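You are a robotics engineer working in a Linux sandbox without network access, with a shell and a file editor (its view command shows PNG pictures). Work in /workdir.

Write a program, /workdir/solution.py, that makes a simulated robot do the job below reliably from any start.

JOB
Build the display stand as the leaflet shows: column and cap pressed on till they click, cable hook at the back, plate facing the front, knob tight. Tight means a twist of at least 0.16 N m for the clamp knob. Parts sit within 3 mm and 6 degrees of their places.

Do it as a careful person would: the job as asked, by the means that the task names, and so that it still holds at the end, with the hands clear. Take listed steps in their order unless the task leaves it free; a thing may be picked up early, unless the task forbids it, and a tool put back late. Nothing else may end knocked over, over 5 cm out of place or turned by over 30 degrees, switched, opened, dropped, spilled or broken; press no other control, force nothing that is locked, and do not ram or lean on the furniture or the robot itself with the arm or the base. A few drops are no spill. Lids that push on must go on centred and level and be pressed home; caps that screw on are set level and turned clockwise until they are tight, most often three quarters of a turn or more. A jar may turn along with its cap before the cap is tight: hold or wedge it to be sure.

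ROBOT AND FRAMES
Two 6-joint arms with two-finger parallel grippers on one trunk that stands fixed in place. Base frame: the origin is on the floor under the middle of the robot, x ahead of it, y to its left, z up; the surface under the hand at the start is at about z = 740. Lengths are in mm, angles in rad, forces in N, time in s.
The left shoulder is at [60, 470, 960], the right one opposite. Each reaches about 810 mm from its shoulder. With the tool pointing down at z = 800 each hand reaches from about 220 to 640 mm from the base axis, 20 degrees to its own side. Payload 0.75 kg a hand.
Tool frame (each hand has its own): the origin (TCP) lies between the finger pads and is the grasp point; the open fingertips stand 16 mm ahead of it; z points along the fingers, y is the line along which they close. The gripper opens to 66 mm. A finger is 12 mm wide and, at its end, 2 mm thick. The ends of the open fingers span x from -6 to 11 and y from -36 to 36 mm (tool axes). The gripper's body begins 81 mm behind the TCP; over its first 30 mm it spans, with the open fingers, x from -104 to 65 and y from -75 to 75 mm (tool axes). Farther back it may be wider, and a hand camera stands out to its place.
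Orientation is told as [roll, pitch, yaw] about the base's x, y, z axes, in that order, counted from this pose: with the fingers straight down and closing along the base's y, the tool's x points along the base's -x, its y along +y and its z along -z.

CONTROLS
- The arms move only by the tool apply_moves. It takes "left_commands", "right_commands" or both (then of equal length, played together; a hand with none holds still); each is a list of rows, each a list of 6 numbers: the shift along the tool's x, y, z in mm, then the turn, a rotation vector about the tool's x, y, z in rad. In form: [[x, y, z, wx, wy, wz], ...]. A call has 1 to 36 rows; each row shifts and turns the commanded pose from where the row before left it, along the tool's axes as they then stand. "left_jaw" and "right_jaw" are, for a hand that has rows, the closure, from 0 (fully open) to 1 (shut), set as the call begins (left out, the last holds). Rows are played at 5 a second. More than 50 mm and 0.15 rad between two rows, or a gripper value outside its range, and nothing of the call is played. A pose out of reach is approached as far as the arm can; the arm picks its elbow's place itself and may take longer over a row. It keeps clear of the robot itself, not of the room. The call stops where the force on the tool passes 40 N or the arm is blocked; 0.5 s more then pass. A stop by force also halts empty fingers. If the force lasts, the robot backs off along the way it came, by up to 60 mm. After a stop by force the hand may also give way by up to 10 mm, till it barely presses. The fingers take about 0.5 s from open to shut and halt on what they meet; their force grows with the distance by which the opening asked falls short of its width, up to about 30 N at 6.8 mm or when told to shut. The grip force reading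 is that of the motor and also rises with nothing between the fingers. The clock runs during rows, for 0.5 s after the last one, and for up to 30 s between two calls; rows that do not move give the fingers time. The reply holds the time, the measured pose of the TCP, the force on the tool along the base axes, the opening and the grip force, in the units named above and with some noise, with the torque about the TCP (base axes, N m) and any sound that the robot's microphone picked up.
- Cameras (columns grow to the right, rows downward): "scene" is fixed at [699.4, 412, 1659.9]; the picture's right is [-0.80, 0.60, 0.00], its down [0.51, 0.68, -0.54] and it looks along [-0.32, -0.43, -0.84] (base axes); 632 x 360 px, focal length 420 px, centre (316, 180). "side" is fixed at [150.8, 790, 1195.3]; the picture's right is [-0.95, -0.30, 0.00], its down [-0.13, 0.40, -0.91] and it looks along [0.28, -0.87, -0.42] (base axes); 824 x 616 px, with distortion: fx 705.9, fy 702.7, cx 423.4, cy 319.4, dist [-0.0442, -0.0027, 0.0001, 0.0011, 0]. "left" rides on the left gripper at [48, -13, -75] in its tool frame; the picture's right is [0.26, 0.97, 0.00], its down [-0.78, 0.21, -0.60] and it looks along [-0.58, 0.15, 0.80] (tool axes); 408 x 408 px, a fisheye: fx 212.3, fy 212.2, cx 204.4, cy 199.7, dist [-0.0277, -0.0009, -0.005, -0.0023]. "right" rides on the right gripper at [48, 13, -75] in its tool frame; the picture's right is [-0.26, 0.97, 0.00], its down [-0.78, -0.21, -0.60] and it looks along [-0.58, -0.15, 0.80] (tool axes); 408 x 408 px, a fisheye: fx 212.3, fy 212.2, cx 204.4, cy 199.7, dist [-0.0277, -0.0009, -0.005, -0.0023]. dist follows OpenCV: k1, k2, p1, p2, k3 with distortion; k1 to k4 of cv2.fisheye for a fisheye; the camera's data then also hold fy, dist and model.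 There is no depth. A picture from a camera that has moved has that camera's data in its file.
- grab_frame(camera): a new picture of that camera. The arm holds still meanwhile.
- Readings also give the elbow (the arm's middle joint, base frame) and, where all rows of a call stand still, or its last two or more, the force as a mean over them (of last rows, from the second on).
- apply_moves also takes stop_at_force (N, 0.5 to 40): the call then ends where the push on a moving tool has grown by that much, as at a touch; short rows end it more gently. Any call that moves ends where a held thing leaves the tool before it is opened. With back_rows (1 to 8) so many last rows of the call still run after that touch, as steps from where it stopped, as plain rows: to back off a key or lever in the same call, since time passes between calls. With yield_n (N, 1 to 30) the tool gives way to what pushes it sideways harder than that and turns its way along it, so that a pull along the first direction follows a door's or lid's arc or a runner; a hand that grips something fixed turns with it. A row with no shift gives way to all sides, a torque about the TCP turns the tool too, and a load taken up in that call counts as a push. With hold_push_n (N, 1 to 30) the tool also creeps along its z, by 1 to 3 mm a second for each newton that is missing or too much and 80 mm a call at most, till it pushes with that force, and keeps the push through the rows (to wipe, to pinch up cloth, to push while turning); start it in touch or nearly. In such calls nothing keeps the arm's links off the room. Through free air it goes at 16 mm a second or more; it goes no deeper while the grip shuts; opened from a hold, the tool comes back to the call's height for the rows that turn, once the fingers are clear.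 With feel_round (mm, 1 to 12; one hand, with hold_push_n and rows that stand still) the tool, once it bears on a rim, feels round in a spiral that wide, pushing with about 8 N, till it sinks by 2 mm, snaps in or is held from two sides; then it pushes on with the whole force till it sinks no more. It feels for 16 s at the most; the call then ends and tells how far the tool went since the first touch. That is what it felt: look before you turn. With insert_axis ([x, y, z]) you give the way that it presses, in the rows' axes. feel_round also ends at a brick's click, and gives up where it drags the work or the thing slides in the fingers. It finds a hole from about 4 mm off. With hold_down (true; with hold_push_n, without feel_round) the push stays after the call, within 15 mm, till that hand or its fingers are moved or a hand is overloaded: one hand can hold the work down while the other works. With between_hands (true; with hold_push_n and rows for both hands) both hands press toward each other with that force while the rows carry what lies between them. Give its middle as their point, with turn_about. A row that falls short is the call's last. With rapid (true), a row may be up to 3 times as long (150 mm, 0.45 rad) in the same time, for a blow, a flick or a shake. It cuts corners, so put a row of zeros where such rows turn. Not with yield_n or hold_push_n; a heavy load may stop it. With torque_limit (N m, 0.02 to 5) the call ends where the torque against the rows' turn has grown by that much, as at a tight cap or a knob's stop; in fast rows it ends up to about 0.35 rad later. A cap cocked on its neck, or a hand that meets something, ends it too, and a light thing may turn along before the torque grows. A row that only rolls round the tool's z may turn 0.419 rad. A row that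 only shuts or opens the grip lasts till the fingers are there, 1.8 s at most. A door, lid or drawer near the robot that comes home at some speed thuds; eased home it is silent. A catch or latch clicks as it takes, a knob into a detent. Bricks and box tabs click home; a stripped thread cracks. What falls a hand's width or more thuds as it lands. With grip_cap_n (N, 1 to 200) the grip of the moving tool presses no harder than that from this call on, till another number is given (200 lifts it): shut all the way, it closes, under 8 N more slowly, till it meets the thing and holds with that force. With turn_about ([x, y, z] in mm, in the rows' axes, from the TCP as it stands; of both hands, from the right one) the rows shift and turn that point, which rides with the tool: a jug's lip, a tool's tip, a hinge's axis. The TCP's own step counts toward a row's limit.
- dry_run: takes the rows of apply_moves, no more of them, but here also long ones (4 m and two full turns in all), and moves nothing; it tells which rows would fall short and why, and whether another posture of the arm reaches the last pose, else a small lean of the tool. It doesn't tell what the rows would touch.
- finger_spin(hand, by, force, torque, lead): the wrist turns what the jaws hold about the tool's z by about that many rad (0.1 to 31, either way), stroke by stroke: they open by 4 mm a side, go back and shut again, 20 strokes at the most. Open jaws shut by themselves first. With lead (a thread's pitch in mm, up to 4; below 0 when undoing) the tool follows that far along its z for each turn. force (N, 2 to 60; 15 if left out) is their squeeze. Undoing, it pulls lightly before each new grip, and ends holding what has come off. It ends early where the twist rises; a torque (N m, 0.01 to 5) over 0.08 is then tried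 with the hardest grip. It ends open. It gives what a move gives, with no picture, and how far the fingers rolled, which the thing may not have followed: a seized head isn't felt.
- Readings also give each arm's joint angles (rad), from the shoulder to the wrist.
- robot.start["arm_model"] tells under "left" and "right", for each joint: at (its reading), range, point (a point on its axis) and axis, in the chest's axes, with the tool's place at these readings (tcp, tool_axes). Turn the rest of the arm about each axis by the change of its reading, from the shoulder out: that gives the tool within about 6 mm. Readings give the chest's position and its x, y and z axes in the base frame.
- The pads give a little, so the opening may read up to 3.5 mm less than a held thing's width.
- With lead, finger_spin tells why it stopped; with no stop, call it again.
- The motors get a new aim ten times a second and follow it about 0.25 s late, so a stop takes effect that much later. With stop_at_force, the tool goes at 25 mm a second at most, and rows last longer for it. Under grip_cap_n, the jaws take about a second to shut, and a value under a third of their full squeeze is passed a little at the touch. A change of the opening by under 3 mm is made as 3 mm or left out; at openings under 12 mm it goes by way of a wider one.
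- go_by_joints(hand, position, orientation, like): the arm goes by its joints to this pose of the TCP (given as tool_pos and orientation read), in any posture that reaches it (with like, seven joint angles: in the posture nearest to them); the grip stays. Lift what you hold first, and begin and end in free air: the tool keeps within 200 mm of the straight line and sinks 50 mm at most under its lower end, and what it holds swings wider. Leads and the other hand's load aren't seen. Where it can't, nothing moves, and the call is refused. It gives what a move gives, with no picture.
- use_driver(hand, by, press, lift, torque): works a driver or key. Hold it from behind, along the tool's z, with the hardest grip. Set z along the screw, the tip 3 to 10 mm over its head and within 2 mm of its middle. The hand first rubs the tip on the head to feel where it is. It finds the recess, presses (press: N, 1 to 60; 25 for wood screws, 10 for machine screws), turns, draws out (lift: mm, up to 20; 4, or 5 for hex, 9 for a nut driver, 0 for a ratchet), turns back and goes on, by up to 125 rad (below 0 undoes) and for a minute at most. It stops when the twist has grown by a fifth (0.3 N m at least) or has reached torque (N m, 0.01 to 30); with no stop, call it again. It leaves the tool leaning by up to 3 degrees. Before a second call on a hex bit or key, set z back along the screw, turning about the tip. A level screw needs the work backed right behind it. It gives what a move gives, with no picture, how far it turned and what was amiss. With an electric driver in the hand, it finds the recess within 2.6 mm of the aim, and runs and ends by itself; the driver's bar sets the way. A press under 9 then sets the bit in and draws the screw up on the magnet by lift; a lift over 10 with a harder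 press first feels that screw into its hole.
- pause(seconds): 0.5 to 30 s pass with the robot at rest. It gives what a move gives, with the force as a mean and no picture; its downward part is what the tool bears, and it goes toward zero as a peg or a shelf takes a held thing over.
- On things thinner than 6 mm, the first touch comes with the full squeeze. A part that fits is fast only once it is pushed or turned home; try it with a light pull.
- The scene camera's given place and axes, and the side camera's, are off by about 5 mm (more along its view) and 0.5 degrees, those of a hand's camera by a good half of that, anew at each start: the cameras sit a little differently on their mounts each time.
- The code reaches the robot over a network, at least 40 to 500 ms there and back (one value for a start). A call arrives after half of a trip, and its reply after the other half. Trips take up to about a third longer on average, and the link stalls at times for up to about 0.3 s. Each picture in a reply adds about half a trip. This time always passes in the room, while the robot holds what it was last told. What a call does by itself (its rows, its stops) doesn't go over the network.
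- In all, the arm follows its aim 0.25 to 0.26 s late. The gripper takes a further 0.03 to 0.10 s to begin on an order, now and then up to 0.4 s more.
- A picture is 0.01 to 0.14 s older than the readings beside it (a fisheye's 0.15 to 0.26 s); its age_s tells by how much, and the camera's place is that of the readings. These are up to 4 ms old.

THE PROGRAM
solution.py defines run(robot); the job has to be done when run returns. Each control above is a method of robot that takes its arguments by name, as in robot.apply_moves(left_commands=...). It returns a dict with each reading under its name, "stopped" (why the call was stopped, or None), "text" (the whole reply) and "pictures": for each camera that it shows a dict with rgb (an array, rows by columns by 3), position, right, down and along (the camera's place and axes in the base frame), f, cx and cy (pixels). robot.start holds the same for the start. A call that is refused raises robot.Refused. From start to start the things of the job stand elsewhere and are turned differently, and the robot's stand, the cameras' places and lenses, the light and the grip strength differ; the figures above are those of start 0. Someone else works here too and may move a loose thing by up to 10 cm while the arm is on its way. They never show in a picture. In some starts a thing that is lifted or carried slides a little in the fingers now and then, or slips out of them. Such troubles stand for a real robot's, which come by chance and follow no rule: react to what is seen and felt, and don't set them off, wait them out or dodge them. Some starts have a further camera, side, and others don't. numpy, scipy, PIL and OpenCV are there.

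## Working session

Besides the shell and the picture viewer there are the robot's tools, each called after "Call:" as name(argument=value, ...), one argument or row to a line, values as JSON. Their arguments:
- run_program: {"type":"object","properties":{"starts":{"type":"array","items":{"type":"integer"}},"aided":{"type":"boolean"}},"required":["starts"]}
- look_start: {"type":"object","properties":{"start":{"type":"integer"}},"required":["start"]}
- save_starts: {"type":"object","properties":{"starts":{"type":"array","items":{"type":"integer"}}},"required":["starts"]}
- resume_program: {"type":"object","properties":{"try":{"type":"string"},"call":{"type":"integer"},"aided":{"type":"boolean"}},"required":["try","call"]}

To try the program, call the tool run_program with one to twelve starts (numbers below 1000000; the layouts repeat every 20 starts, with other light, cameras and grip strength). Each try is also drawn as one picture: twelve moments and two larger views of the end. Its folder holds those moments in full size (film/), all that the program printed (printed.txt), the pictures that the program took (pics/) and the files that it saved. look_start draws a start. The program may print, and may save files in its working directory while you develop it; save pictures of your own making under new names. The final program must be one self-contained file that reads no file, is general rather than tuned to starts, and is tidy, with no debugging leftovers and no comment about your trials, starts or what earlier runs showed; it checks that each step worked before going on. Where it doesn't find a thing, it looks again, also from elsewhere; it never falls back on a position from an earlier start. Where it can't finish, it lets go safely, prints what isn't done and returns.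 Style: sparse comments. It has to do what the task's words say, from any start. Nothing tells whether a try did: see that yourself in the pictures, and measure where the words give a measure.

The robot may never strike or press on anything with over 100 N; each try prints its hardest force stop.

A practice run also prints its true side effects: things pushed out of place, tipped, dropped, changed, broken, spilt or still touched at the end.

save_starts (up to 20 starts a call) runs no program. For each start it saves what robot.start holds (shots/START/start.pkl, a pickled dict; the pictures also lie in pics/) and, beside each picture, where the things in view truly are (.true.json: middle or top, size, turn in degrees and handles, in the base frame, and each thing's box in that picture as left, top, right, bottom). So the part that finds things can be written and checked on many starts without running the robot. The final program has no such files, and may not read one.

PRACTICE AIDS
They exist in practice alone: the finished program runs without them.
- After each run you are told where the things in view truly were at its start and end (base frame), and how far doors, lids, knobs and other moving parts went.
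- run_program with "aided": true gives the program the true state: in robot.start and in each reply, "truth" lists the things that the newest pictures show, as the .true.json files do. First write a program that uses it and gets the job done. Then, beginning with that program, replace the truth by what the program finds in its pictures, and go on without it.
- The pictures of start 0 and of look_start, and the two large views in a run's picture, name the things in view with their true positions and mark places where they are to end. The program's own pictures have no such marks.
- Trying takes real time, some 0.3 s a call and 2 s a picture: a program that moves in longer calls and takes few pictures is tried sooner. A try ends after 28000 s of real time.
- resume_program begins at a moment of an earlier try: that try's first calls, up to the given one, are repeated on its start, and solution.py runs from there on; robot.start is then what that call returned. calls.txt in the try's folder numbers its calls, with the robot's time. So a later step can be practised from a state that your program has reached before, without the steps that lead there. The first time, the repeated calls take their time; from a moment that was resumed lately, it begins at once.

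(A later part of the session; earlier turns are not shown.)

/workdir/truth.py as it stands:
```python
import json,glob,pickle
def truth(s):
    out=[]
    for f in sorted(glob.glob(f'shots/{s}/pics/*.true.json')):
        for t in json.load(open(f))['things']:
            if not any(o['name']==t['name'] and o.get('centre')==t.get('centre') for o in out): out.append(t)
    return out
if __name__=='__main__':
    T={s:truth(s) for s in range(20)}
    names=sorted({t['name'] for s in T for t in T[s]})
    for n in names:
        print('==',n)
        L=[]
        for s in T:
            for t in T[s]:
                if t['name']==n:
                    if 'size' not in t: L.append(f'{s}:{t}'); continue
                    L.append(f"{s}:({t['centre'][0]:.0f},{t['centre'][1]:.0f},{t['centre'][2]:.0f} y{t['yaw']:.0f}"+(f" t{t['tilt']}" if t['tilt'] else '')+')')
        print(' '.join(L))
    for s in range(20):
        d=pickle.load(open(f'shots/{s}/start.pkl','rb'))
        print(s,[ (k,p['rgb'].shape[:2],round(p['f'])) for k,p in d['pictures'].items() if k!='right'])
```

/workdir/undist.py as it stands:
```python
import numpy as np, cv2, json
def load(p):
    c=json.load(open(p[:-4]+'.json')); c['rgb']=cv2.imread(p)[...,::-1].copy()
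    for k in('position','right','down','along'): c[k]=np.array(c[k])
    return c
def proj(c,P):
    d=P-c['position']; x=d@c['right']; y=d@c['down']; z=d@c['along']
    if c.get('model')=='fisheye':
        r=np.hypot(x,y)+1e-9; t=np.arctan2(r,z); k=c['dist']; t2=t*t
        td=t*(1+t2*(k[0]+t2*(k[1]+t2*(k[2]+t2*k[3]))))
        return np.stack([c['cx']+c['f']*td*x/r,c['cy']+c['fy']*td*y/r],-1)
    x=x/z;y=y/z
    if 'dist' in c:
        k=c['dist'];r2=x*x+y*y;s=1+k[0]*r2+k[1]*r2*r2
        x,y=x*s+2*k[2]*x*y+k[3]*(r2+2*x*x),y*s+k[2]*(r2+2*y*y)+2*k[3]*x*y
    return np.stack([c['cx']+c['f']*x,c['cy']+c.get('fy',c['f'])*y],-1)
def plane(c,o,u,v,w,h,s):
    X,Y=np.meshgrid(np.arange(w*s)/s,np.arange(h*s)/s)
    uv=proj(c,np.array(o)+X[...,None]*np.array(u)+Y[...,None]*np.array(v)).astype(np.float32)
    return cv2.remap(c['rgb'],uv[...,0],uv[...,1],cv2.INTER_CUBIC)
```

View /workdir/pics/a.png

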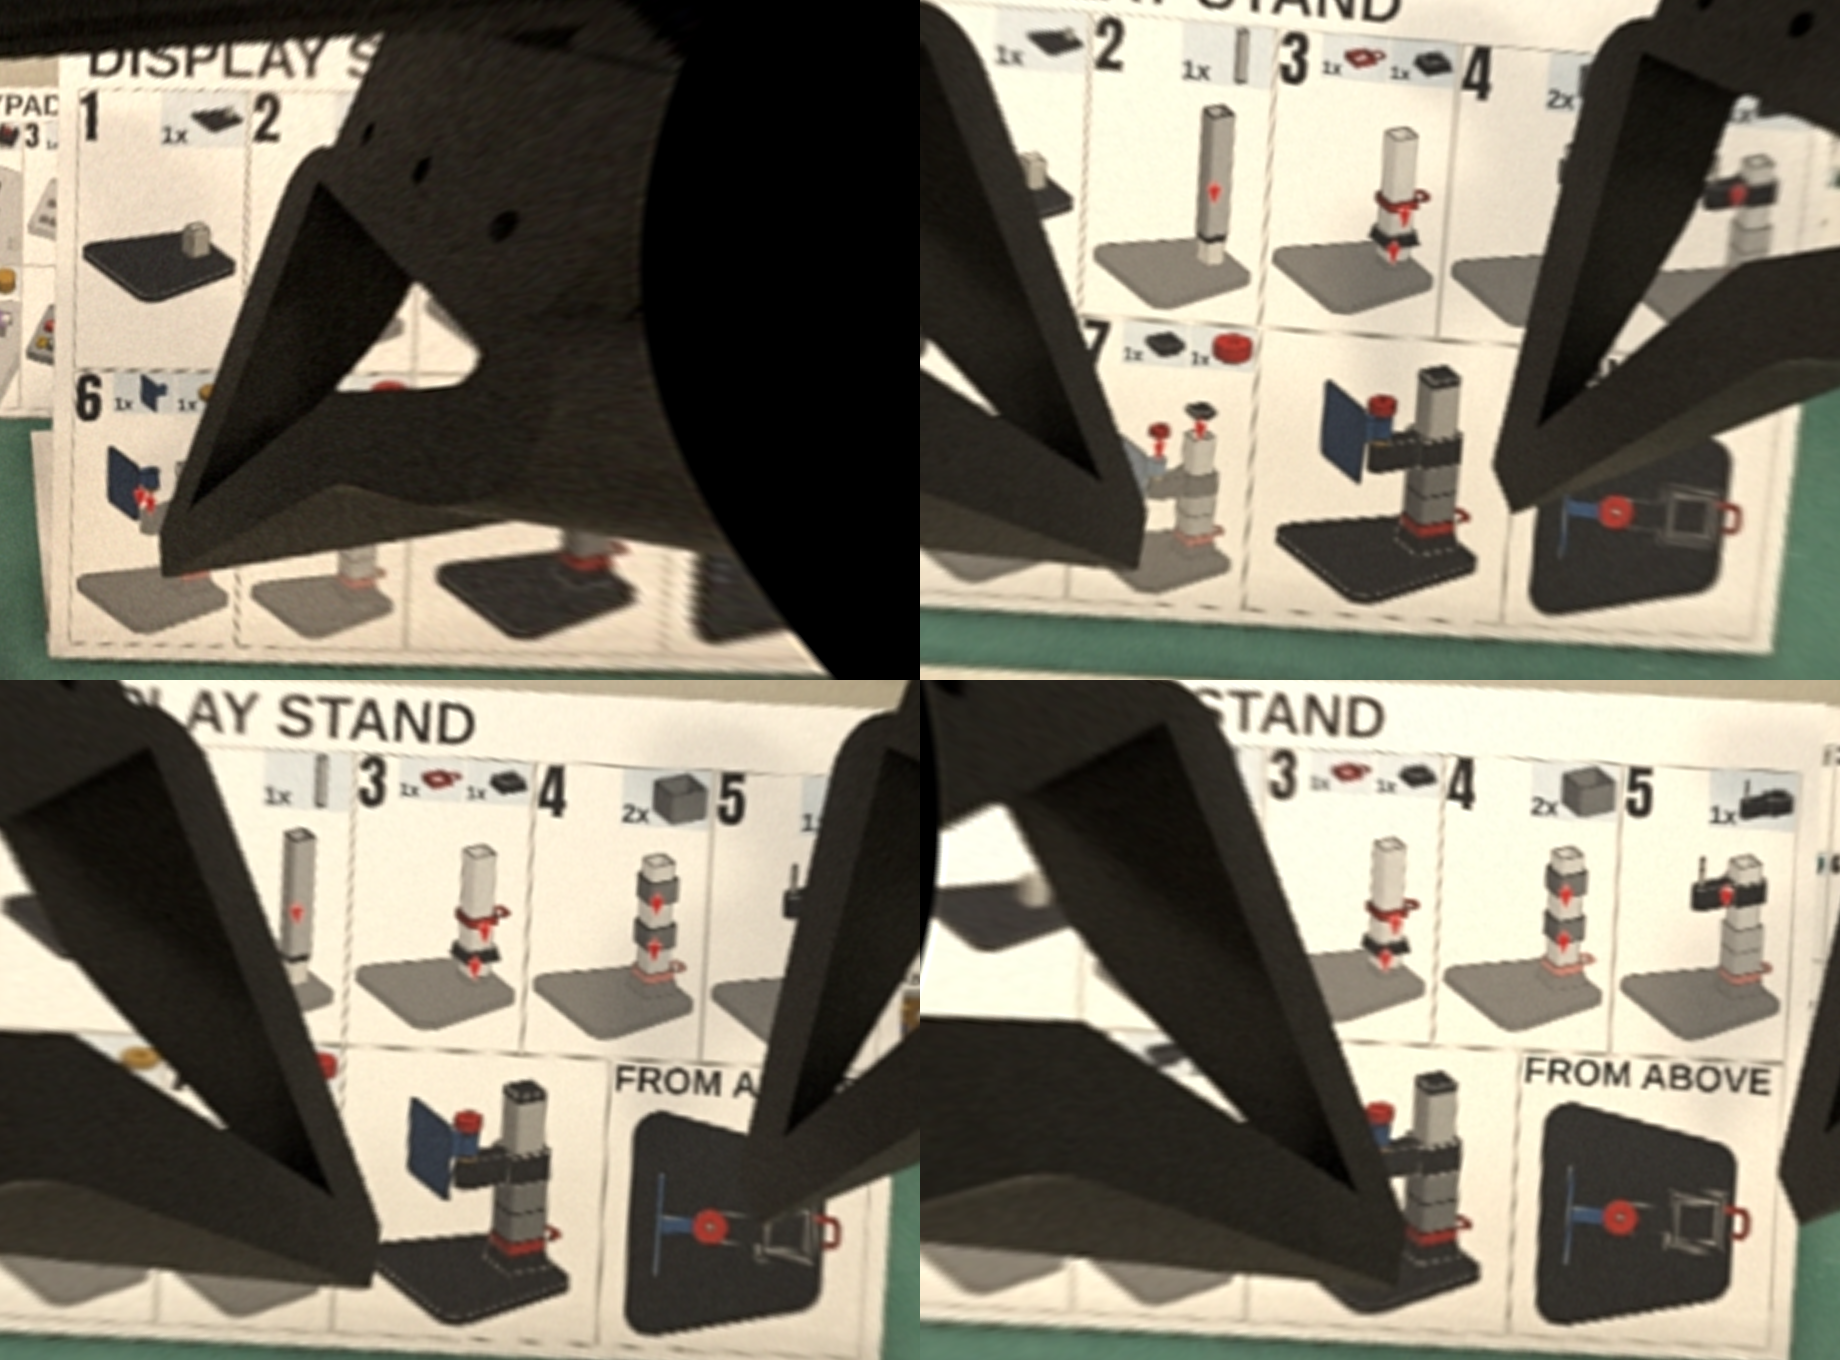

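```bash
cd /workdir; mkdir -p src exp
cat > src/kin.py <<'EOF'
import numpy as np
from scipy.spatial.transform import Rotation

DOWN = np.diag([-1.0, 1.0, -1.0])
UPPER, FORE, HAND, ELBOW_OFFSET = 305.9, 300.0, 199.7, 0.197
WRIST_TO_TOOL = np.array([[0.0, 0, 1], [0, 1, 0], [-1, 0, 0]])
SIDE = {"left": -1.0, "right": 1.0}


def rotvec(w):
    return Rotation.from_rotvec(np.asarray(w, float)).as_matrix()


def logrot(R):
    return Rotation.from_matrix(R[:3, :3]).as_rotvec()


def rx(a):
    c, s = np.cos(a), np.sin(a)
    return np.array([[1, 0, 0], [0, c, -s], [0, s, c]])


def ry(a):
    c, s = np.cos(a), np.sin(a)
    return np.array([[c, 0, s], [0, 1, 0], [-s, 0, c]])


def rz(a):
    c, s = np.cos(a), np.sin(a)
    return np.array([[c, -s, 0], [s, c, 0], [0, 0, 1]])


def pose(p=(0, 0, 0), R=None):
    T = np.eye(4)
    T[:3, 3] = p
    if R is not None:
        T[:3, :3] = R
    return T


def inv(T):
    return pose(-T[:3, :3].T @ T[:3, 3], T[:3, :3].T)


def apply(T, P):
    return np.asarray(P, float) @ T[:3, :3].T + T[:3, 3]


def wrap(a, period=2 * np.pi):
    return (a + period / 2) % period - period / 2


def shoulder(hand):
    return np.array([60.0, -470.0 * SIDE[hand], 960.0])


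def forward(hand, q):
    s = SIDE[hand]
    plane = rz(s * q[0])
    elbow = shoulder(hand) + plane @ ry(q[1] + ELBOW_OFFSET) @ [0, 0, UPPER]
    fore = plane @ ry(q[1] + q[2] - np.pi / 2)
    wrist = elbow + fore[:, 0] * FORE
    R = fore @ rx(s * q[3]) @ ry(q[4]) @ rx(s * q[5]) @ WRIST_TO_TOOL
    return pose(wrist + R[:, 2] * HAND, R)


def inverse(hand, T):
    s = SIDE[hand]
    w = T[:3, 3] - T[:3, 2] * HAND - shoulder(hand)
    d = np.linalg.norm(w)
    if d > UPPER + FORE - 1:
        return None
    az = np.arctan2(w[1], w[0])
    bend = np.pi - np.arccos((UPPER ** 2 + FORE ** 2 - d * d) / (2 * UPPER * FORE))
    rise = np.arcsin(w[2] / d) + np.arccos((UPPER ** 2 + d * d - FORE ** 2) / (2 * UPPER * d))
    q1, q2 = np.pi / 2 - ELBOW_OFFSET - rise, bend + ELBOW_OFFSET
    M = (rz(az) @ ry(q1 + q2 - np.pi / 2)).T @ T[:3, :3] @ WRIST_TO_TOOL.T
    return np.array([s * az, q1, q2, s * np.arctan2(M[1, 0], -M[2, 0]),
                     np.arccos(np.clip(M[0, 0], -1, 1)), s * np.arctan2(M[0, 1], M[0, 2])])


def tool_pose(r, hand):
    return pose(r[hand + "_tool_pos"], Rotation.from_euler("xyz", r[hand + "_orientation"]).as_matrix() @ DOWN)


def joints(r, hand):
    return np.delete(np.array(r[hand + "_joint angles"], float), 2)


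def aim(p, yaw=0.0, tilt=0.0):
    return pose(p, rz(yaw) @ ry(-tilt) @ DOWN)
EOF
cat > exp/base.py <<'EOF'
import pickle
LOG=[]
class Rig:
    def __init__(s,robot):
        s.robot=robot; s.r=robot.start; s.tag=''
    def T(s,h): return tool_pose(s.r,h)
    def rows(s,h,rows,**kw):
        for i in range(0,len(rows),36):
            s.r=s.robot.apply_moves(**{h+'_commands':[[float(x) for x in q] for q in rows[i:i+36]]},**kw)
            LOG.append(('move',s.tag,h,rows[i:i+36],{k:v for k,v in s.r.items() if k!='pictures'}))
            if s.r['stopped']: print('STOP',s.r['stopped']); break
        return s.r
    def go(s,h,G,step=35,**kw):
        A=s.T(h); qa=inverse(h,A); qb=inverse(h,G)
        if qb is None: print('unreachable',G[:3,3]); return False
        n=int(max(np.linalg.norm(G[:3,3]-A[:3,3])/step,np.abs(qb-qa).sum()/0.2,np.linalg.norm(logrot(inv(A)@G))/0.1))+1
        Ts=[pose(A[:3,3]+(G[:3,3]-A[:3,3])*i/n,forward(h,qa+(qb-qa)*i/n)[:3,:3]) for i in range(n+1)]
        rows=[list((inv(a)@b)[:3,3])+list(logrot(inv(a)@b)) for a,b in zip(Ts,Ts[1:])]
        s.rows(h,rows+[[0]*6],**kw); return True
    def shot(s,cam):
        p=s.robot.grab_frame(camera=cam)['pictures'][cam]
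        LOG.append(('pic',s.tag,cam,p,{k:v for k,v in s.r.items() if k!='pictures'}))
        return p
def save():
    pickle.dump(LOG,open('log.pkl','wb'))
EOF
python3 - <<'EOF'
exec(open('src/kin.py').read())
import pickle
for s in range(3):
    d=pickle.load(open(f'shots/{s}/start.pkl','rb'))
    for h in SIDE:
        T=tool_pose(d,h); q=joints(d,h)
        E=inv(T)@forward(h,q); print(E[:3,3].round(2),logrot(E).round(4),(inverse(h,T)-q).round(4))
        p=d['pictures'][h]; C=inv(T)@pose(p['position'],np.c_[p['right'],p['down'],p['along']]); print(C[:3].round(3).tolist())
EOF
cat > exp/e1.py <<'EOF'
def run(robot):
    g=Rig(robot); LOG.append(('start','',None,None,robot.start))
    tr={}
    for t in robot.start['truth']['things'] if isinstance(robot.start['truth'],dict) else robot.start['truth']:
        tr.setdefault(t['name'],np.array(t['centre']))
    print(str(robot.start['truth'])[:600])
    for h,names in (('left',['height spacer','column cap','cable clip','column boot']),('right',['stand arm','clamp knob','swivel washer','mounting plate','display stand foot'])):
        for n in names:
            g.tag=n; c=tr[n]; az=np.arctan2(*(c-shoulder(h))[1::-1])
            hi={'stand arm':70,'mounting plate':75,'display stand foot':60}.get(n,50)
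            for dy,tilt,back,up in ((0,0,0,0),(0,0.6,25,-10),(1.2,0.3,10,0),(-1.2,0.3,10,0)):
                a=az+dy
                if n in('column boot','cable clip') and dy<0: a=az-0.5
                G=aim(c+[-back*np.cos(a),-back*np.sin(a),hi+up],a,tilt)
                if inverse(h,G) is None: print('skip',n,dy); continue
                U=g.T(h).copy(); U[2,3]=max(U[2,3],890); g.go(h,U)
                U=G.copy(); U[2,3]=890
                if not g.go(h,U): continue
                g.go(h,G); g.shot(h)
        U=g.T(h).copy(); U[2,3]=900; g.go(h,U)
        if h=='left': g.go(h,aim([300,250,1000],-0.5))
    g.tag='steps'
    h='right'
    g.go(h,aim([400,-110,880],0.8,0))
    for ax in range(3):
        for sg in (1,-1):
            for i in range(8):
                row=[0]*6; row[ax]=sg*1.0
                r=g.rows(h,[row]); print(ax,sg,r['right_tool_pos'],r['right_orientation'],r['right_force'])
                if i in(3,7): g.shot(h)
    save()
EOF
cat src/kin.py exp/base.py exp/e1.py > solution.py
```

```text
[-0.03 -0.96  0.16] [0.0015 0.0005 0.002 ] [-0.0008 -0.0021  0.0023 -0.0014  0.0006  0.0011]
[[0.256, -0.775, -0.577, 48.308], [0.967, 0.206, 0.151, -12.715], [0.002, -0.597, 0.802, -73.844]]
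[-0.44 -0.15  0.45] [ 0.0004  0.0002 -0.    ] [ 0.0009 -0.0008 -0.0003  0.0001  0.0006  0.0009]
[[-0.256, -0.775, -0.577, 48.496], [0.967, -0.205, -0.154, 13.091], [0.001, -0.597, 0.802, -74.581]]
[-0.39 -1.01  0.03] [0.0004 0.0001 0.0012] [-0.0003 -0.0036  0.0047 -0.0003 -0.0007  0.0008]
[[0.256, -0.775, -0.577, 48.256], [0.967, 0.205, 0.154, -13.443], [-0.001, -0.598, 0.802, -73.765]]
[ 0.52  0.21 -0.4 ] [-0.0013  0.0019 -0.0021] [-0.0002  0.0003  0.0009 -0.0024 -0.001   0.0017]
[[-0.255, -0.776, -0.577, 48.579], [0.967, -0.206, -0.151, 12.694], [-0.001, -0.597, 0.803, -74.859]]
[-0.12 -0.09 -0.24] [-0.0006  0.0006  0.0019] [ 0.0001 -0.0012  0.0027 -0.0001 -0.0023  0.002 ]
[[0.257, -0.775, -0.577, 47.794], [0.966, 0.206, 0.155, -12.837], [-0.001, -0.597, 0.802, -73.995]]
[0.12 0.32 0.49] [ 0.0015  0.0013 -0.0009] [-0.0011 -0.0016  0.0005  0.0006 -0.0007 -0.0003]
[[-0.254, -0.775, -0.578, 48.985], [0.967, -0.204, -0.152, 12.751], [-0.0, -0.598, 0.802, -74.062]]
```

Call:
run_program(
  starts=[0],
  aided=true,
)

```text
start 0: the program ran to its end; ended at 373 s after 208 calls; force stops 1, the hardest at 42 N; side effects: none; picture: runs/003_start0/film.png
truly, at the start (base frame, mm): display stand foot middle [402.0, -68.0, 776.0], turned -7.0 degrees; column boot middle [535.0, 130.0, 758.0], turned -90.0 degrees; cable clip middle [433.0, 117.0, 755.0], turned -69.0 degrees; height spacer middle [416.0, 352.0, 757.0], turned 164.0 degrees; height spacer middle [306.0, 333.0, 757.0], turned -41.0 degrees; stand arm middle [398.0, -435.0, 779.0], turned -146.0 degrees; swivel washer middle [535.0, -325.0, 758.0], turned -90.0 degrees; mounting plate middle [512.0, -230.0, 799.0], turned -90.0 degrees; stand column middle [540.0, 230.0, 848.0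], turned -90.0 degrees; clamp knob middle [437.0, -308.0, 756.0], turned 61.0 degrees; column cap middle [356.0, 153.0, 757.0], turned 5.0 degrees; cream parts board middle [445.0, -40.0, 774.0], turned -90.0 degrees; display stand leaflet middle [715.0, -40.0, 873.0], turned -90.0 degrees
truly, at the end (base frame, mm): display stand foot middle [402.0, -68.0, 776.0], turned -7.0 degrees; column boot middle [535.0, 130.0, 758.0], turned -90.0 degrees; cable clip middle [433.0, 117.0, 755.0], turned -69.0 degrees; height spacer middle [416.0, 352.0, 757.0], turned 164.0 degrees; height spacer middle [306.0, 333.0, 757.0], turned -41.0 degrees; stand arm middle [398.0, -435.0, 779.0], turned -146.0 degrees; swivel washer middle [535.0, -325.0, 758.0], turned -90.0 degrees; mounting plate middle [512.0, -230.0, 799.0], turned -90.0 degrees; stand column middle [539.0, 229.0, 848.0], turned -88.0 degrees; clamp knob middle [437.0, -308.0, 756.0], turned 61.0 degrees; column cap middle [356.0, 153.0, 757.0], turned 5.0 degrees; cream parts board middle [445.0, -40.0, 774.0], turned -90.0 degrees; display stand leaflet middle [715.0, -40.0, 873.0], turned -90.0 degrees
0.01, 0.805] [-1.8, -2.8, -1.3]
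0 -1 [395.5, -107.5, 889.0] [0.005, -0.016, 0.805] [-2.5, -2.8, -0.8]
0 -1 [396.1, -106.8, 890.0] [0.005, -0.017, 0.805] [-3.5, -2.6, -0.5]
0 -1 [397.1, -106.0, 891.6] [0.005, -0.021, 0.805] [-2.7, -2.6, -1.5]
0 -1 [398.2, -104.8, 892.6] [0.005, -0.023, 0.805] [-3.6, -3.6, 0.2]
1 1 [398.3, -104.7, 892.6] [0.005, -0.023, 0.805] [-1.2, -1.7, 0.2]
1 1 [398.4, -104.6, 892.6] [0.005, -0.025, 0.805] [-1.4, -1.6, -0.3]
1 1 [398.4, -104.5, 892.6] [0.005, -0.025, 0.805] [-0.9, -2.1, 0.7]
1 1 [398.4, -104.4, 892.6] [0.005, -0.025, 0.805] [-1.3, -2.6, 0.1]
1 1 [397.8, -104.2, 892.6] [0.005, -0.025, 0.805] [-2.0, -1.3, 0.7]
1 1 [397.3, -103.7, 892.6] [0.005, -0.024, 0.803] [-0.7, -1.6, -0.6]
1 1 [396.2, -102.2, 892.8] [0.005, -0.024, 0.803] [-1.1, -2.2, 0.5]
1 1 [395.8, -101.8, 892.8] [0.005, -0.024, 0.803] [-1.3, -0.9, -1.0]
1 -1 [395.8, -101.7, 892.8] [0.005, -0.024, 0.803] [-2.6, -1.9, 0.7]
1 -1 [395.8, -101.5, 892.6] [0.005, -0.024, 0.803] [0.4, -0.9, -0.2]
1 -1 [395.8, -101.5, 892.5] [0.005, -0.024, 0.803] [-0.2, -0.9, 0.8]
1 -1 [395.8, -101.5, 892.5] [0.005, -0.024, 0.803] [-3.3, -3.3, 0.2]
1 -1 [395.9, -101.4, 892.5] [0.005, -0.024, 0.803] [-3.0, -3.2, 0.0]
1 -1 [395.9, -101.5, 892.5] [0.005, -0.024, 0.805] [-3.5, -3.8, 0.2]
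1 -1 [396.4, -101.9, 892.4] [0.005, -0.024, 0.806] [-1.6, -0.6, -0.2]
1 -1 [396.9, -102.4, 892.4] [0.005, -0.024, 0.806] [-1.4, -0.8, -0.5]
2 1 [397.7, -102.6, 892.2] [0.006, -0.026, 0.806] [-1.1, -1.2, 0.0]
2 1 [398.3, -102.5, 892.3] [0.005, -0.028, 0.806] [-0.7, -1.6, 2.0]
2 1 [398.4, -102.7, 891.9] [0.005, -0.028, 0.806] [-1.8, -1.8, 0.0]
2 1 [399.4, -101.9, 891.6] [0.005, -0.033, 0.806] [-0.4, 0.6, 0.6]
2 1 [399.8, -101.5, 891.4] [0.005, -0.037, 0.806] [0.7, 1.9, 1.6]
2 1 [399.7, -101.7, 890.6] [0.005, -0.033, 0.806] [-1.2, -0.1, 1.7]
2 1 [399.9, -101.5, 890.4] [0.005, -0.035, 0.806] [-0.3, 0.7, 1.3]
2 1 [400.2, -101.5, 889.4] [0.005, -0.035, 0.806] [0.0, 1.0, 1.6]
2 -1 [400.1, -101.7, 889.1] [0.005, -0.035, 0.806] [-0.5, 0.8, 0.9]
2 -1 [400.0, -101.9, 889.0] [0.005, -0.033, 0.806] [-0.8, -0.4, 0.5]
2 -1 [399.5, -102.6, 888.8] [0.005, -0.031, 0.806] [-1.6, -0.4, 0.2]
2 -1 [399.4, -102.8, 888.7] [0.005, -0.029, 0.806] [0.3, 0.7, -0.1]
2 -1 [399.2, -103.1, 888.6] [0.005, -0.028, 0.805] [0.3, -0.2, 1.7]
2 -1 [398.8, -103.5, 888.6] [0.006, -0.023, 0.805] [-0.7, -0.3, 0.0]
2 -1 [398.5, -104.0, 888.6] [0.005, -0.021, 0.805] [-1.7, -1.1, -1.0]
2 -1 [398.4, -104.3, 888.6] [0.005, -0.019, 0.805] [-0.3, -0.2, 0.0]
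```

```bash
cd /workdir; ls runs/003_start0; head -32 runs/003_start0/printed.txt | cut -c1-300; python3 - <<'EOF'
import pickle,numpy as np,cv2
L=pickle.load(open('runs/003_start0/log.pkl','rb'))
P=[l for l in L if l[0]=='pic' and l[1]!='steps']
print([(i,l[1]) for i,l in enumerate(P)])
ims=[l[3]['rgb'] for l in P]
while len(ims)%4: ims.append(ims[0]*0)
for k in range(2):
    sub=ims[k*16:(k+1)*16+(4 if k else 0)]
    cv2.imwrite(f'pics/a{k}.png',np.vstack([np.hstack(sub[i:i+4]) for i in range(0,len(sub),4)])[...,::-1])
EOF
```

```text
calls.txt
film
film.png
log.pkl
pics
printed.txt
solution.py
[{'name': 'display stand foot', 'centre': [402.0, -68.0, 776.0], 'size': [207.0, 180.0, 56.0], 'yaw': -7.0, 'tilt': 0, 'foot_top_z': [748.0, 804.0]}, {'name': 'column boot', 'centre': [535.0, 130.0, 758.0], 'size': [56.0, 56.0, 20.0], 'yaw': -90.0, 'tilt': 0, 'foot_top_z': [748.0, 768.0]}, {'name': 
STOP stopped in row 4 (left hand): the force on the tool passed its limit at 42 N (the readings are from after the stop); the commanded pose is now the measured one
0 1 [398.5, -103.3, 883.5] [0.005, -0.011, 0.807] [3.8, 4.7, -1.2]
0 1 [397.5, -104.7, 883.9] [0.005, -0.011, 0.807] [4.6, 5.0, -0.5]
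0 1 [397.2, -105.1, 884.2] [0.005, -0.011, 0.807] [3.7, 5.4, -1.0]
0 1 [396.2, -106.0, 884.3] [0.005, -0.011, 0.807] [3.6, 4.9, -1.1]
0 1 [395.8, -106.5, 884.2] [0.005, -0.011, 0.807] [3.5, 4.6, -0.3]
0 1 [395.4, -107.0, 883.5] [0.005, -0.011, 0.807] [3.9, 4.5, -0.7]
0 1 [394.7, -107.7, 884.0] [0.005, -0.011, 0.807] [4.4, 4.0, -0.7]
0 1 [393.9, -108.8, 884.4] [0.005, -0.011, 0.807] [3.7, 4.6, -1.0]
0 -1 [393.9, -108.9, 884.5] [0.005, -0.011, 0.807] [2.6, 2.5, -1.0]
0 -1 [393.6, -109.2, 884.6] [0.005, -0.009, 0.807] [0.1, 0.4, -1.5]
0 -1 [393.7, -109.2, 884.8] [0.005, -0.011, 0.807] [-0.8, -0.5, -1.9]
0 -1 [394.1, -108.8, 885.9] [0.005, -0.01, 0.805] [-1.8, -2.8, -1.3]
0 -1 [395.5, -107.5, 889.0] [0.005, -0.016, 0.805] [-2.5, -2.8, -0.8]
0 -1 [396.1, -106.8, 890.0] [0.005, -0.017, 0.805] [-3.5, -2.6, -0.5]
0 -1 [397.1, -106.0, 891.6] [0.005, -0.021, 0.805] [-2.7, -2.6, -1.5]
0 -1 [398.2, -104.8, 892.6] [0.005, -0.023, 0.805] [-3.6, -3.6, 0.2]
1 1 [398.3, -104.7, 892.6] [0.005, -0.023, 0.805] [-1.2, -1.7, 0.2]
1 1 [398.4, -104.6, 892.6] [0.005, -0.025, 0.805] [-1.4, -1.6, -0.3]
1 1 [398.4, -104.5, 892.6] [0.005, -0.025, 0.805] [-0.9, -2.1, 0.7]
1 1 [398.4, -104.4, 892.6] [0.005, -0.025, 0.805] [-1.3, -2.6, 0.1]
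1 1 [397.8, -104.2, 892.6] [0.005, -0.025, 0.805] [-2.0, -1.3, 0.7]
1 1 [397.3, -103.7, 892.6] [0.005, -0.024, 0.803] [-0.7, -1.6, -0.6]
1 1 [396.2, -102.2, 892.8] [0.005, -0.024, 0.803] [-1.1, -2.2, 0.5]
1 1 [395.8, -101.8, 892.8] [0.005, -0.024, 0.803] [-1.3, -0.9, -1.0]
1 -1 [395.8, -101.7, 892.8] [0.005, -0.024, 0.803] [-2.6, -1.9, 0.7]
1 -1 [395.8, -101.5, 892.6] [0.005, -0.024, 0.803] [0.4, -0.9, -0.2]
1 -1 [395.8, -101.5, 892.5] [0.005, -0.024, 0.803] [-0.2, -0.9, 0.8]
1 -1 [395.8, -101.5, 892.5] [0.005, -0.024, 0.803] [-3.3, -3.3, 0.2]
1 -1 [395.9, -101.4, 892.5] [0.005, -0.024, 0.803] [-3.0, -3.2, 0.0]
1 -1 [395.9, -101.5, 892.5] [0.005, -0.024, 0.805] [-3.5, -3.8, 0.2]
[(0, 'height spacer'), (1, 'height spacer'), (2, 'height spacer'), (3, 'height spacer'), (4, 'column cap'), (5, 'column cap'), (6, 'column cap'), (7, 'column cap'), (8, 'cable clip'), (9, 'cable clip'), (10, 'cable clip'), (11, 'cable clip'), (12, 'column boot'), (13, 'column boot'), (14, 'column boot'), (15, 'column boot'), (16, 'stand arm'), (17, 'stand arm'), (18, 'stand arm'), (19, 'stand arm'), (20, 'clamp knob'), (21, 'clamp knob'), (22, 'clamp knob'), (23, 'clamp knob'), (24, 'swivel washer'), (25, 'swivel washer'), (26, 'swivel washer'), (27, 'swivel washer'), (28, 'mounting plate'), (29, 'mounting plate'), (30, 'mounting plate'), (31, 'mounting plate'), (32, 'display stand foot'), (33, 'display stand foot'), (34, 'display stand foot'), (35, 'display stand foot')]
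```

View /workdir/pics/a0.png

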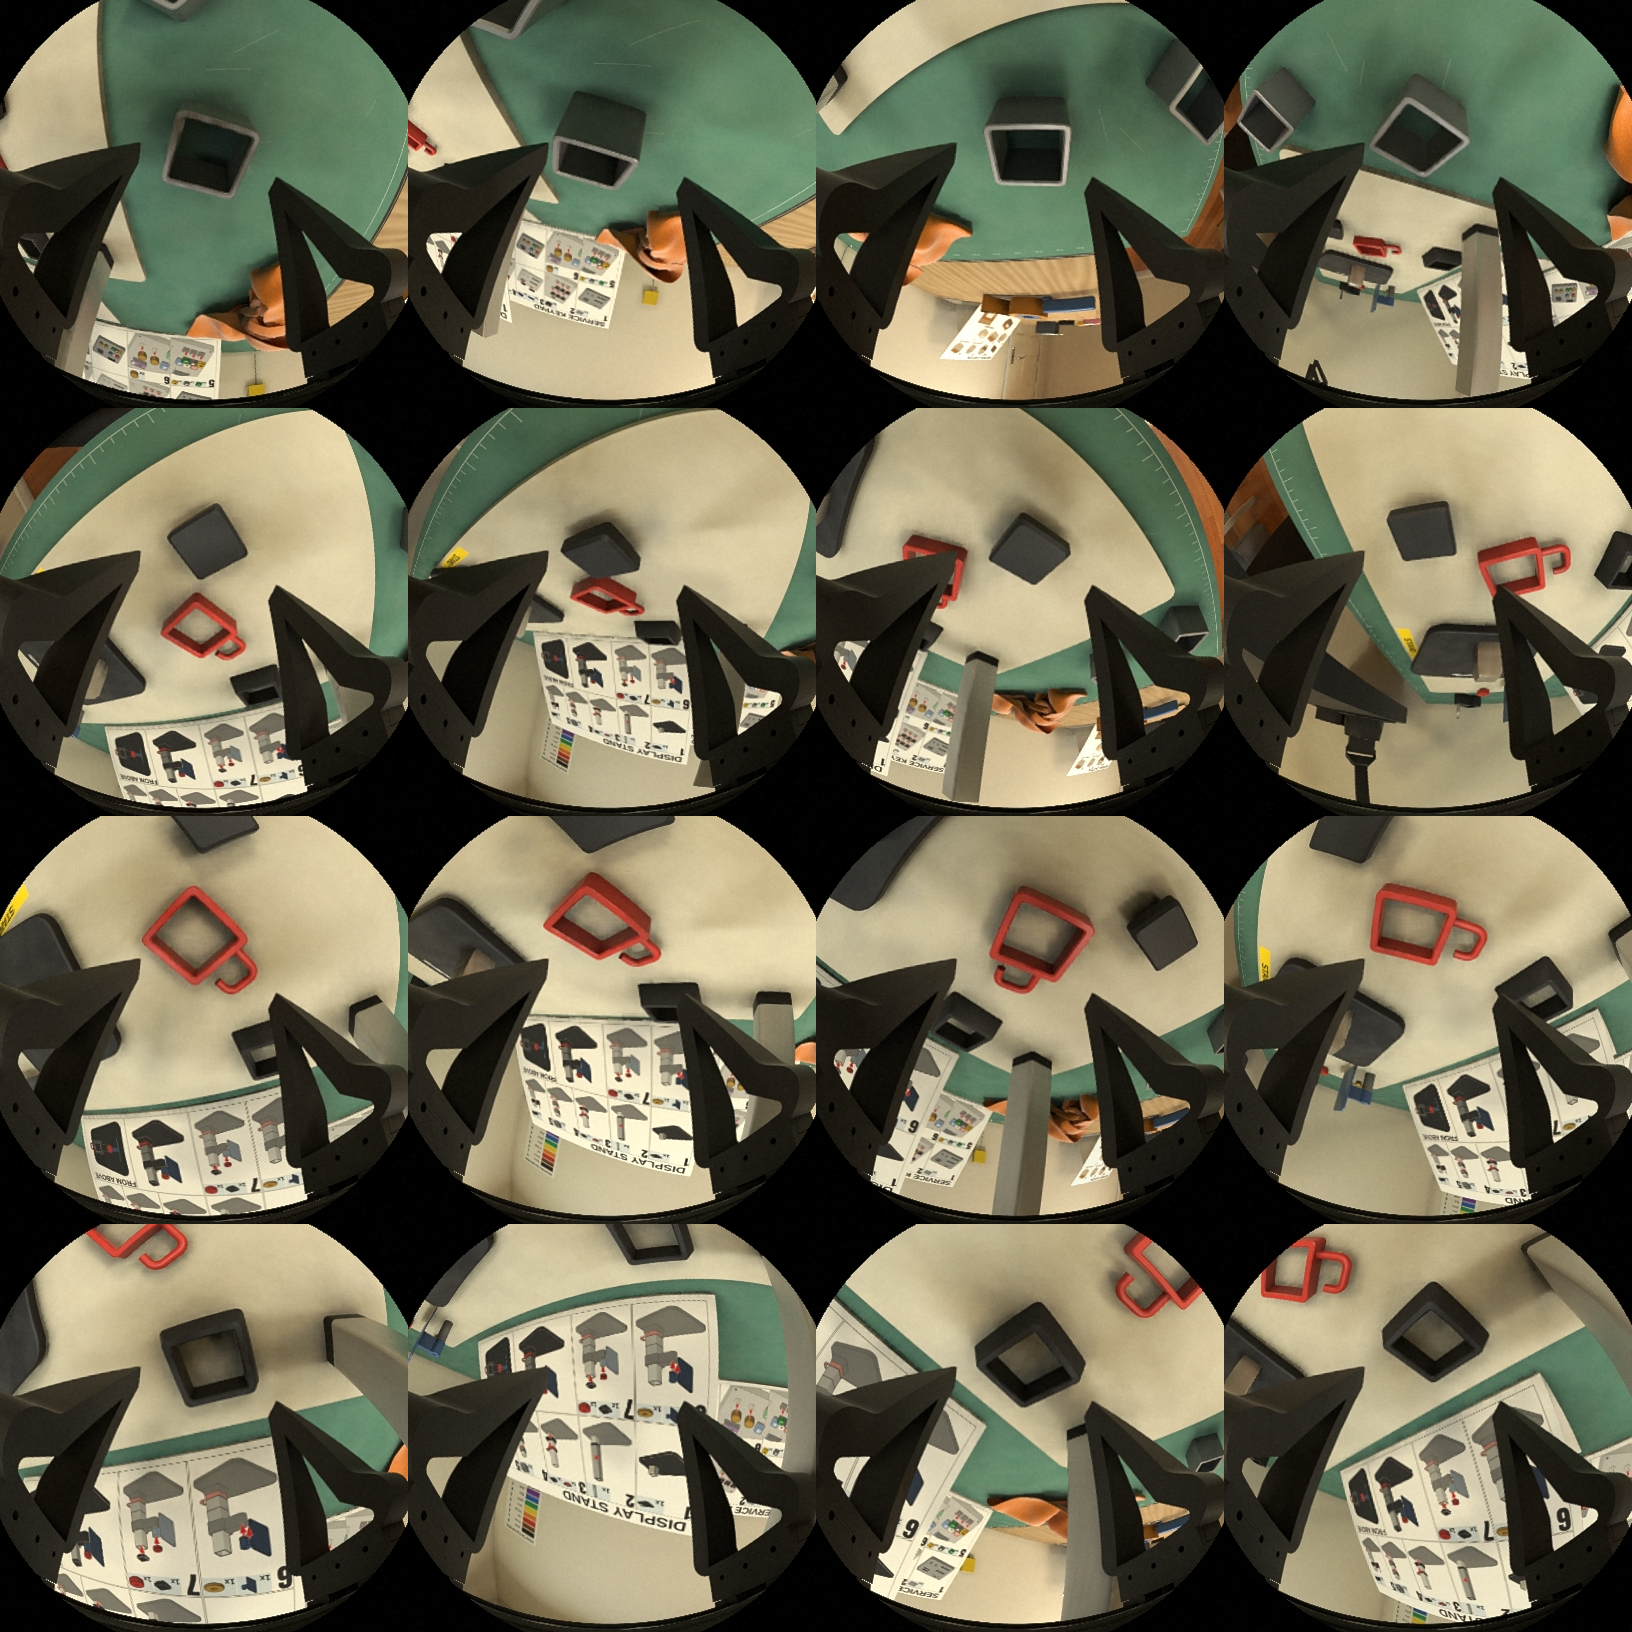

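View /workdir/pics/a1.png

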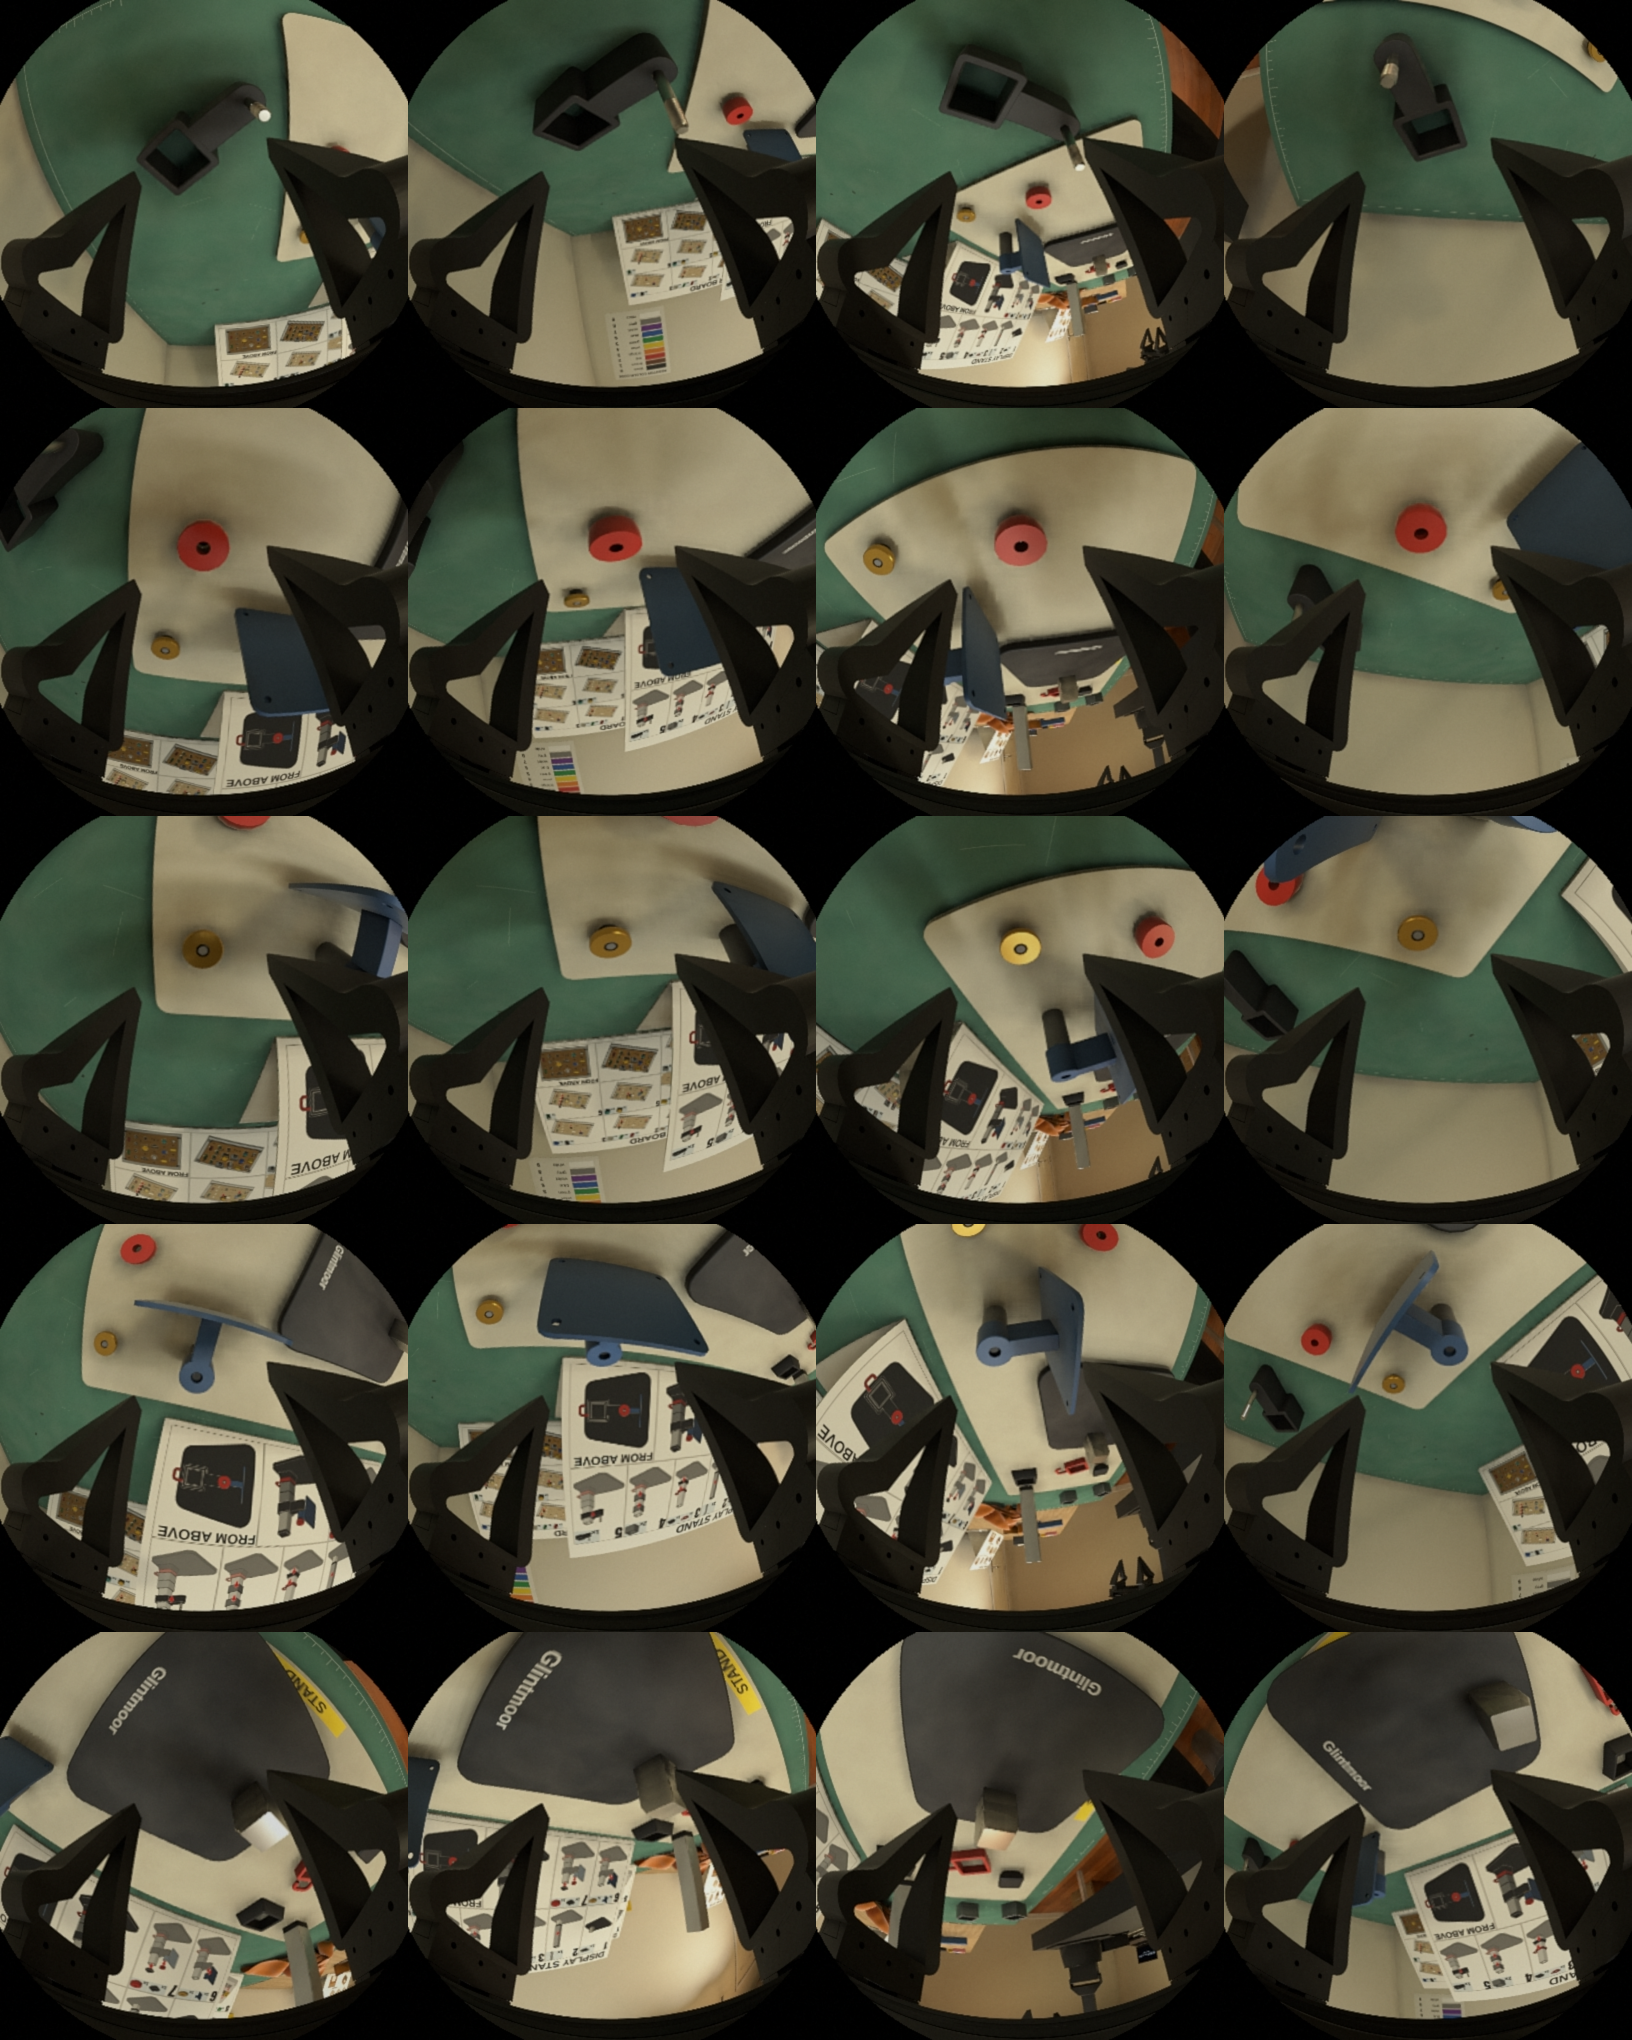

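```bash
cd /workdir; cat >> undist.py <<'EOF'
def unproj(c,uv):
    uv=np.array(uv,float); x=(uv[...,0]-c['cx'])/c['f']; y=(uv[...,1]-c['cy'])/c.get('fy',c['f'])
    if c.get('model')=='fisheye':
        td=np.hypot(x,y)+1e-9; t=td.copy(); k=c['dist']
        for _ in range(10):
            t2=t*t; t=td/(1+t2*(k[0]+t2*(k[1]+t2*(k[2]+t2*k[3]))))
        d=np.stack([np.sin(t)*x/td,np.sin(t)*y/td,np.cos(t)],-1)
    else: d=np.stack([x,y,x*0+1],-1)
    return d@np.array([c['right'],c['down'],c['along']])
def zoom(c,uv,half=0.4,n=400,gamma=1.0):
    a=unproj(c,uv); a/=np.linalg.norm(a); r=np.cross(a,[0,0,1.]) if abs(a[2])<0.995 else -c['right']; r=r-a*(r@a); r/=np.linalg.norm(r); d=np.cross(a,r)
    X,Y=np.meshgrid(np.linspace(-half,half,n),np.linspace(-half,half,n))
    m=proj(c,c['position']+100*(a+X[...,None]*r+Y[...,None]*d)).astype(np.float32)
    im=cv2.remap(c['rgb'],m[...,0],m[...,1],cv2.INTER_CUBIC)
    return (255*(im/255.)**gamma).astype(np.uint8)
def sheet(ims,n,name):
    ims=list(ims)
    while len(ims)%n: ims.append(ims[0]*0)
    cv2.imwrite(name,np.vstack([np.hstack(ims[i:i+n]) for i in range(0,len(ims),n)])[...,::-1])
EOF
python3 - <<'EOF'
from undist import *
import pickle
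exec(open('src/kin.py').read())
L=pickle.load(open('runs/003_start0/log.pkl','rb'))
P=[l for l in L if l[0]=='pic']
for l in P[::6]:
    p=l[3]; C=inv(tool_pose(l[4],l[2]))@pose(p['position'],np.c_[p['right'],p['down'],p['along']]); print(l[2],C[:3,3].round(2),logrot(C).round(4))
Z=[(0,210,150,.35),(2,210,145,.35),(5,195,140,.3),(7,200,125,.3),(8,205,125,.38),(9,195,105,.38),(12,210,135,.35),(14,215,130,.35),(16,205,135,.45),(17,205,100,.5),(18,200,100,.48),(19,195,95,.4),(21,207,130,.2),(25,203,125,.16),(30,210,110,.45),(33,250,150,.25)]
sheet([zoom(P[i][3],(u,v),h,420,0.6) for i,u,v,h in Z],4,'pics/a.png')
EOF
```

```text
left [ 48.65 -12.95 -73.97] [-0.5434 -0.4198  1.2641]
left [ 48.63 -12.6  -73.59] [-0.5433 -0.419   1.2641]
left [ 48.39 -13.01 -73.64] [-0.5444 -0.4189  1.2632]
right [ 47.86  13.34 -74.56] [-0.4469 -0.5822  1.7598]
right [ 48.46  13.04 -74.44] [-0.4478 -0.5834  1.7592]
right [ 47.82  12.97 -74.66] [-0.4465 -0.5818  1.759 ]
right [ 48.27  13.18 -74.77] [-0.4467 -0.5823  1.7599]
right [ 48.35  12.85 -74.72] [-0.449  -0.5821  1.7587]
```

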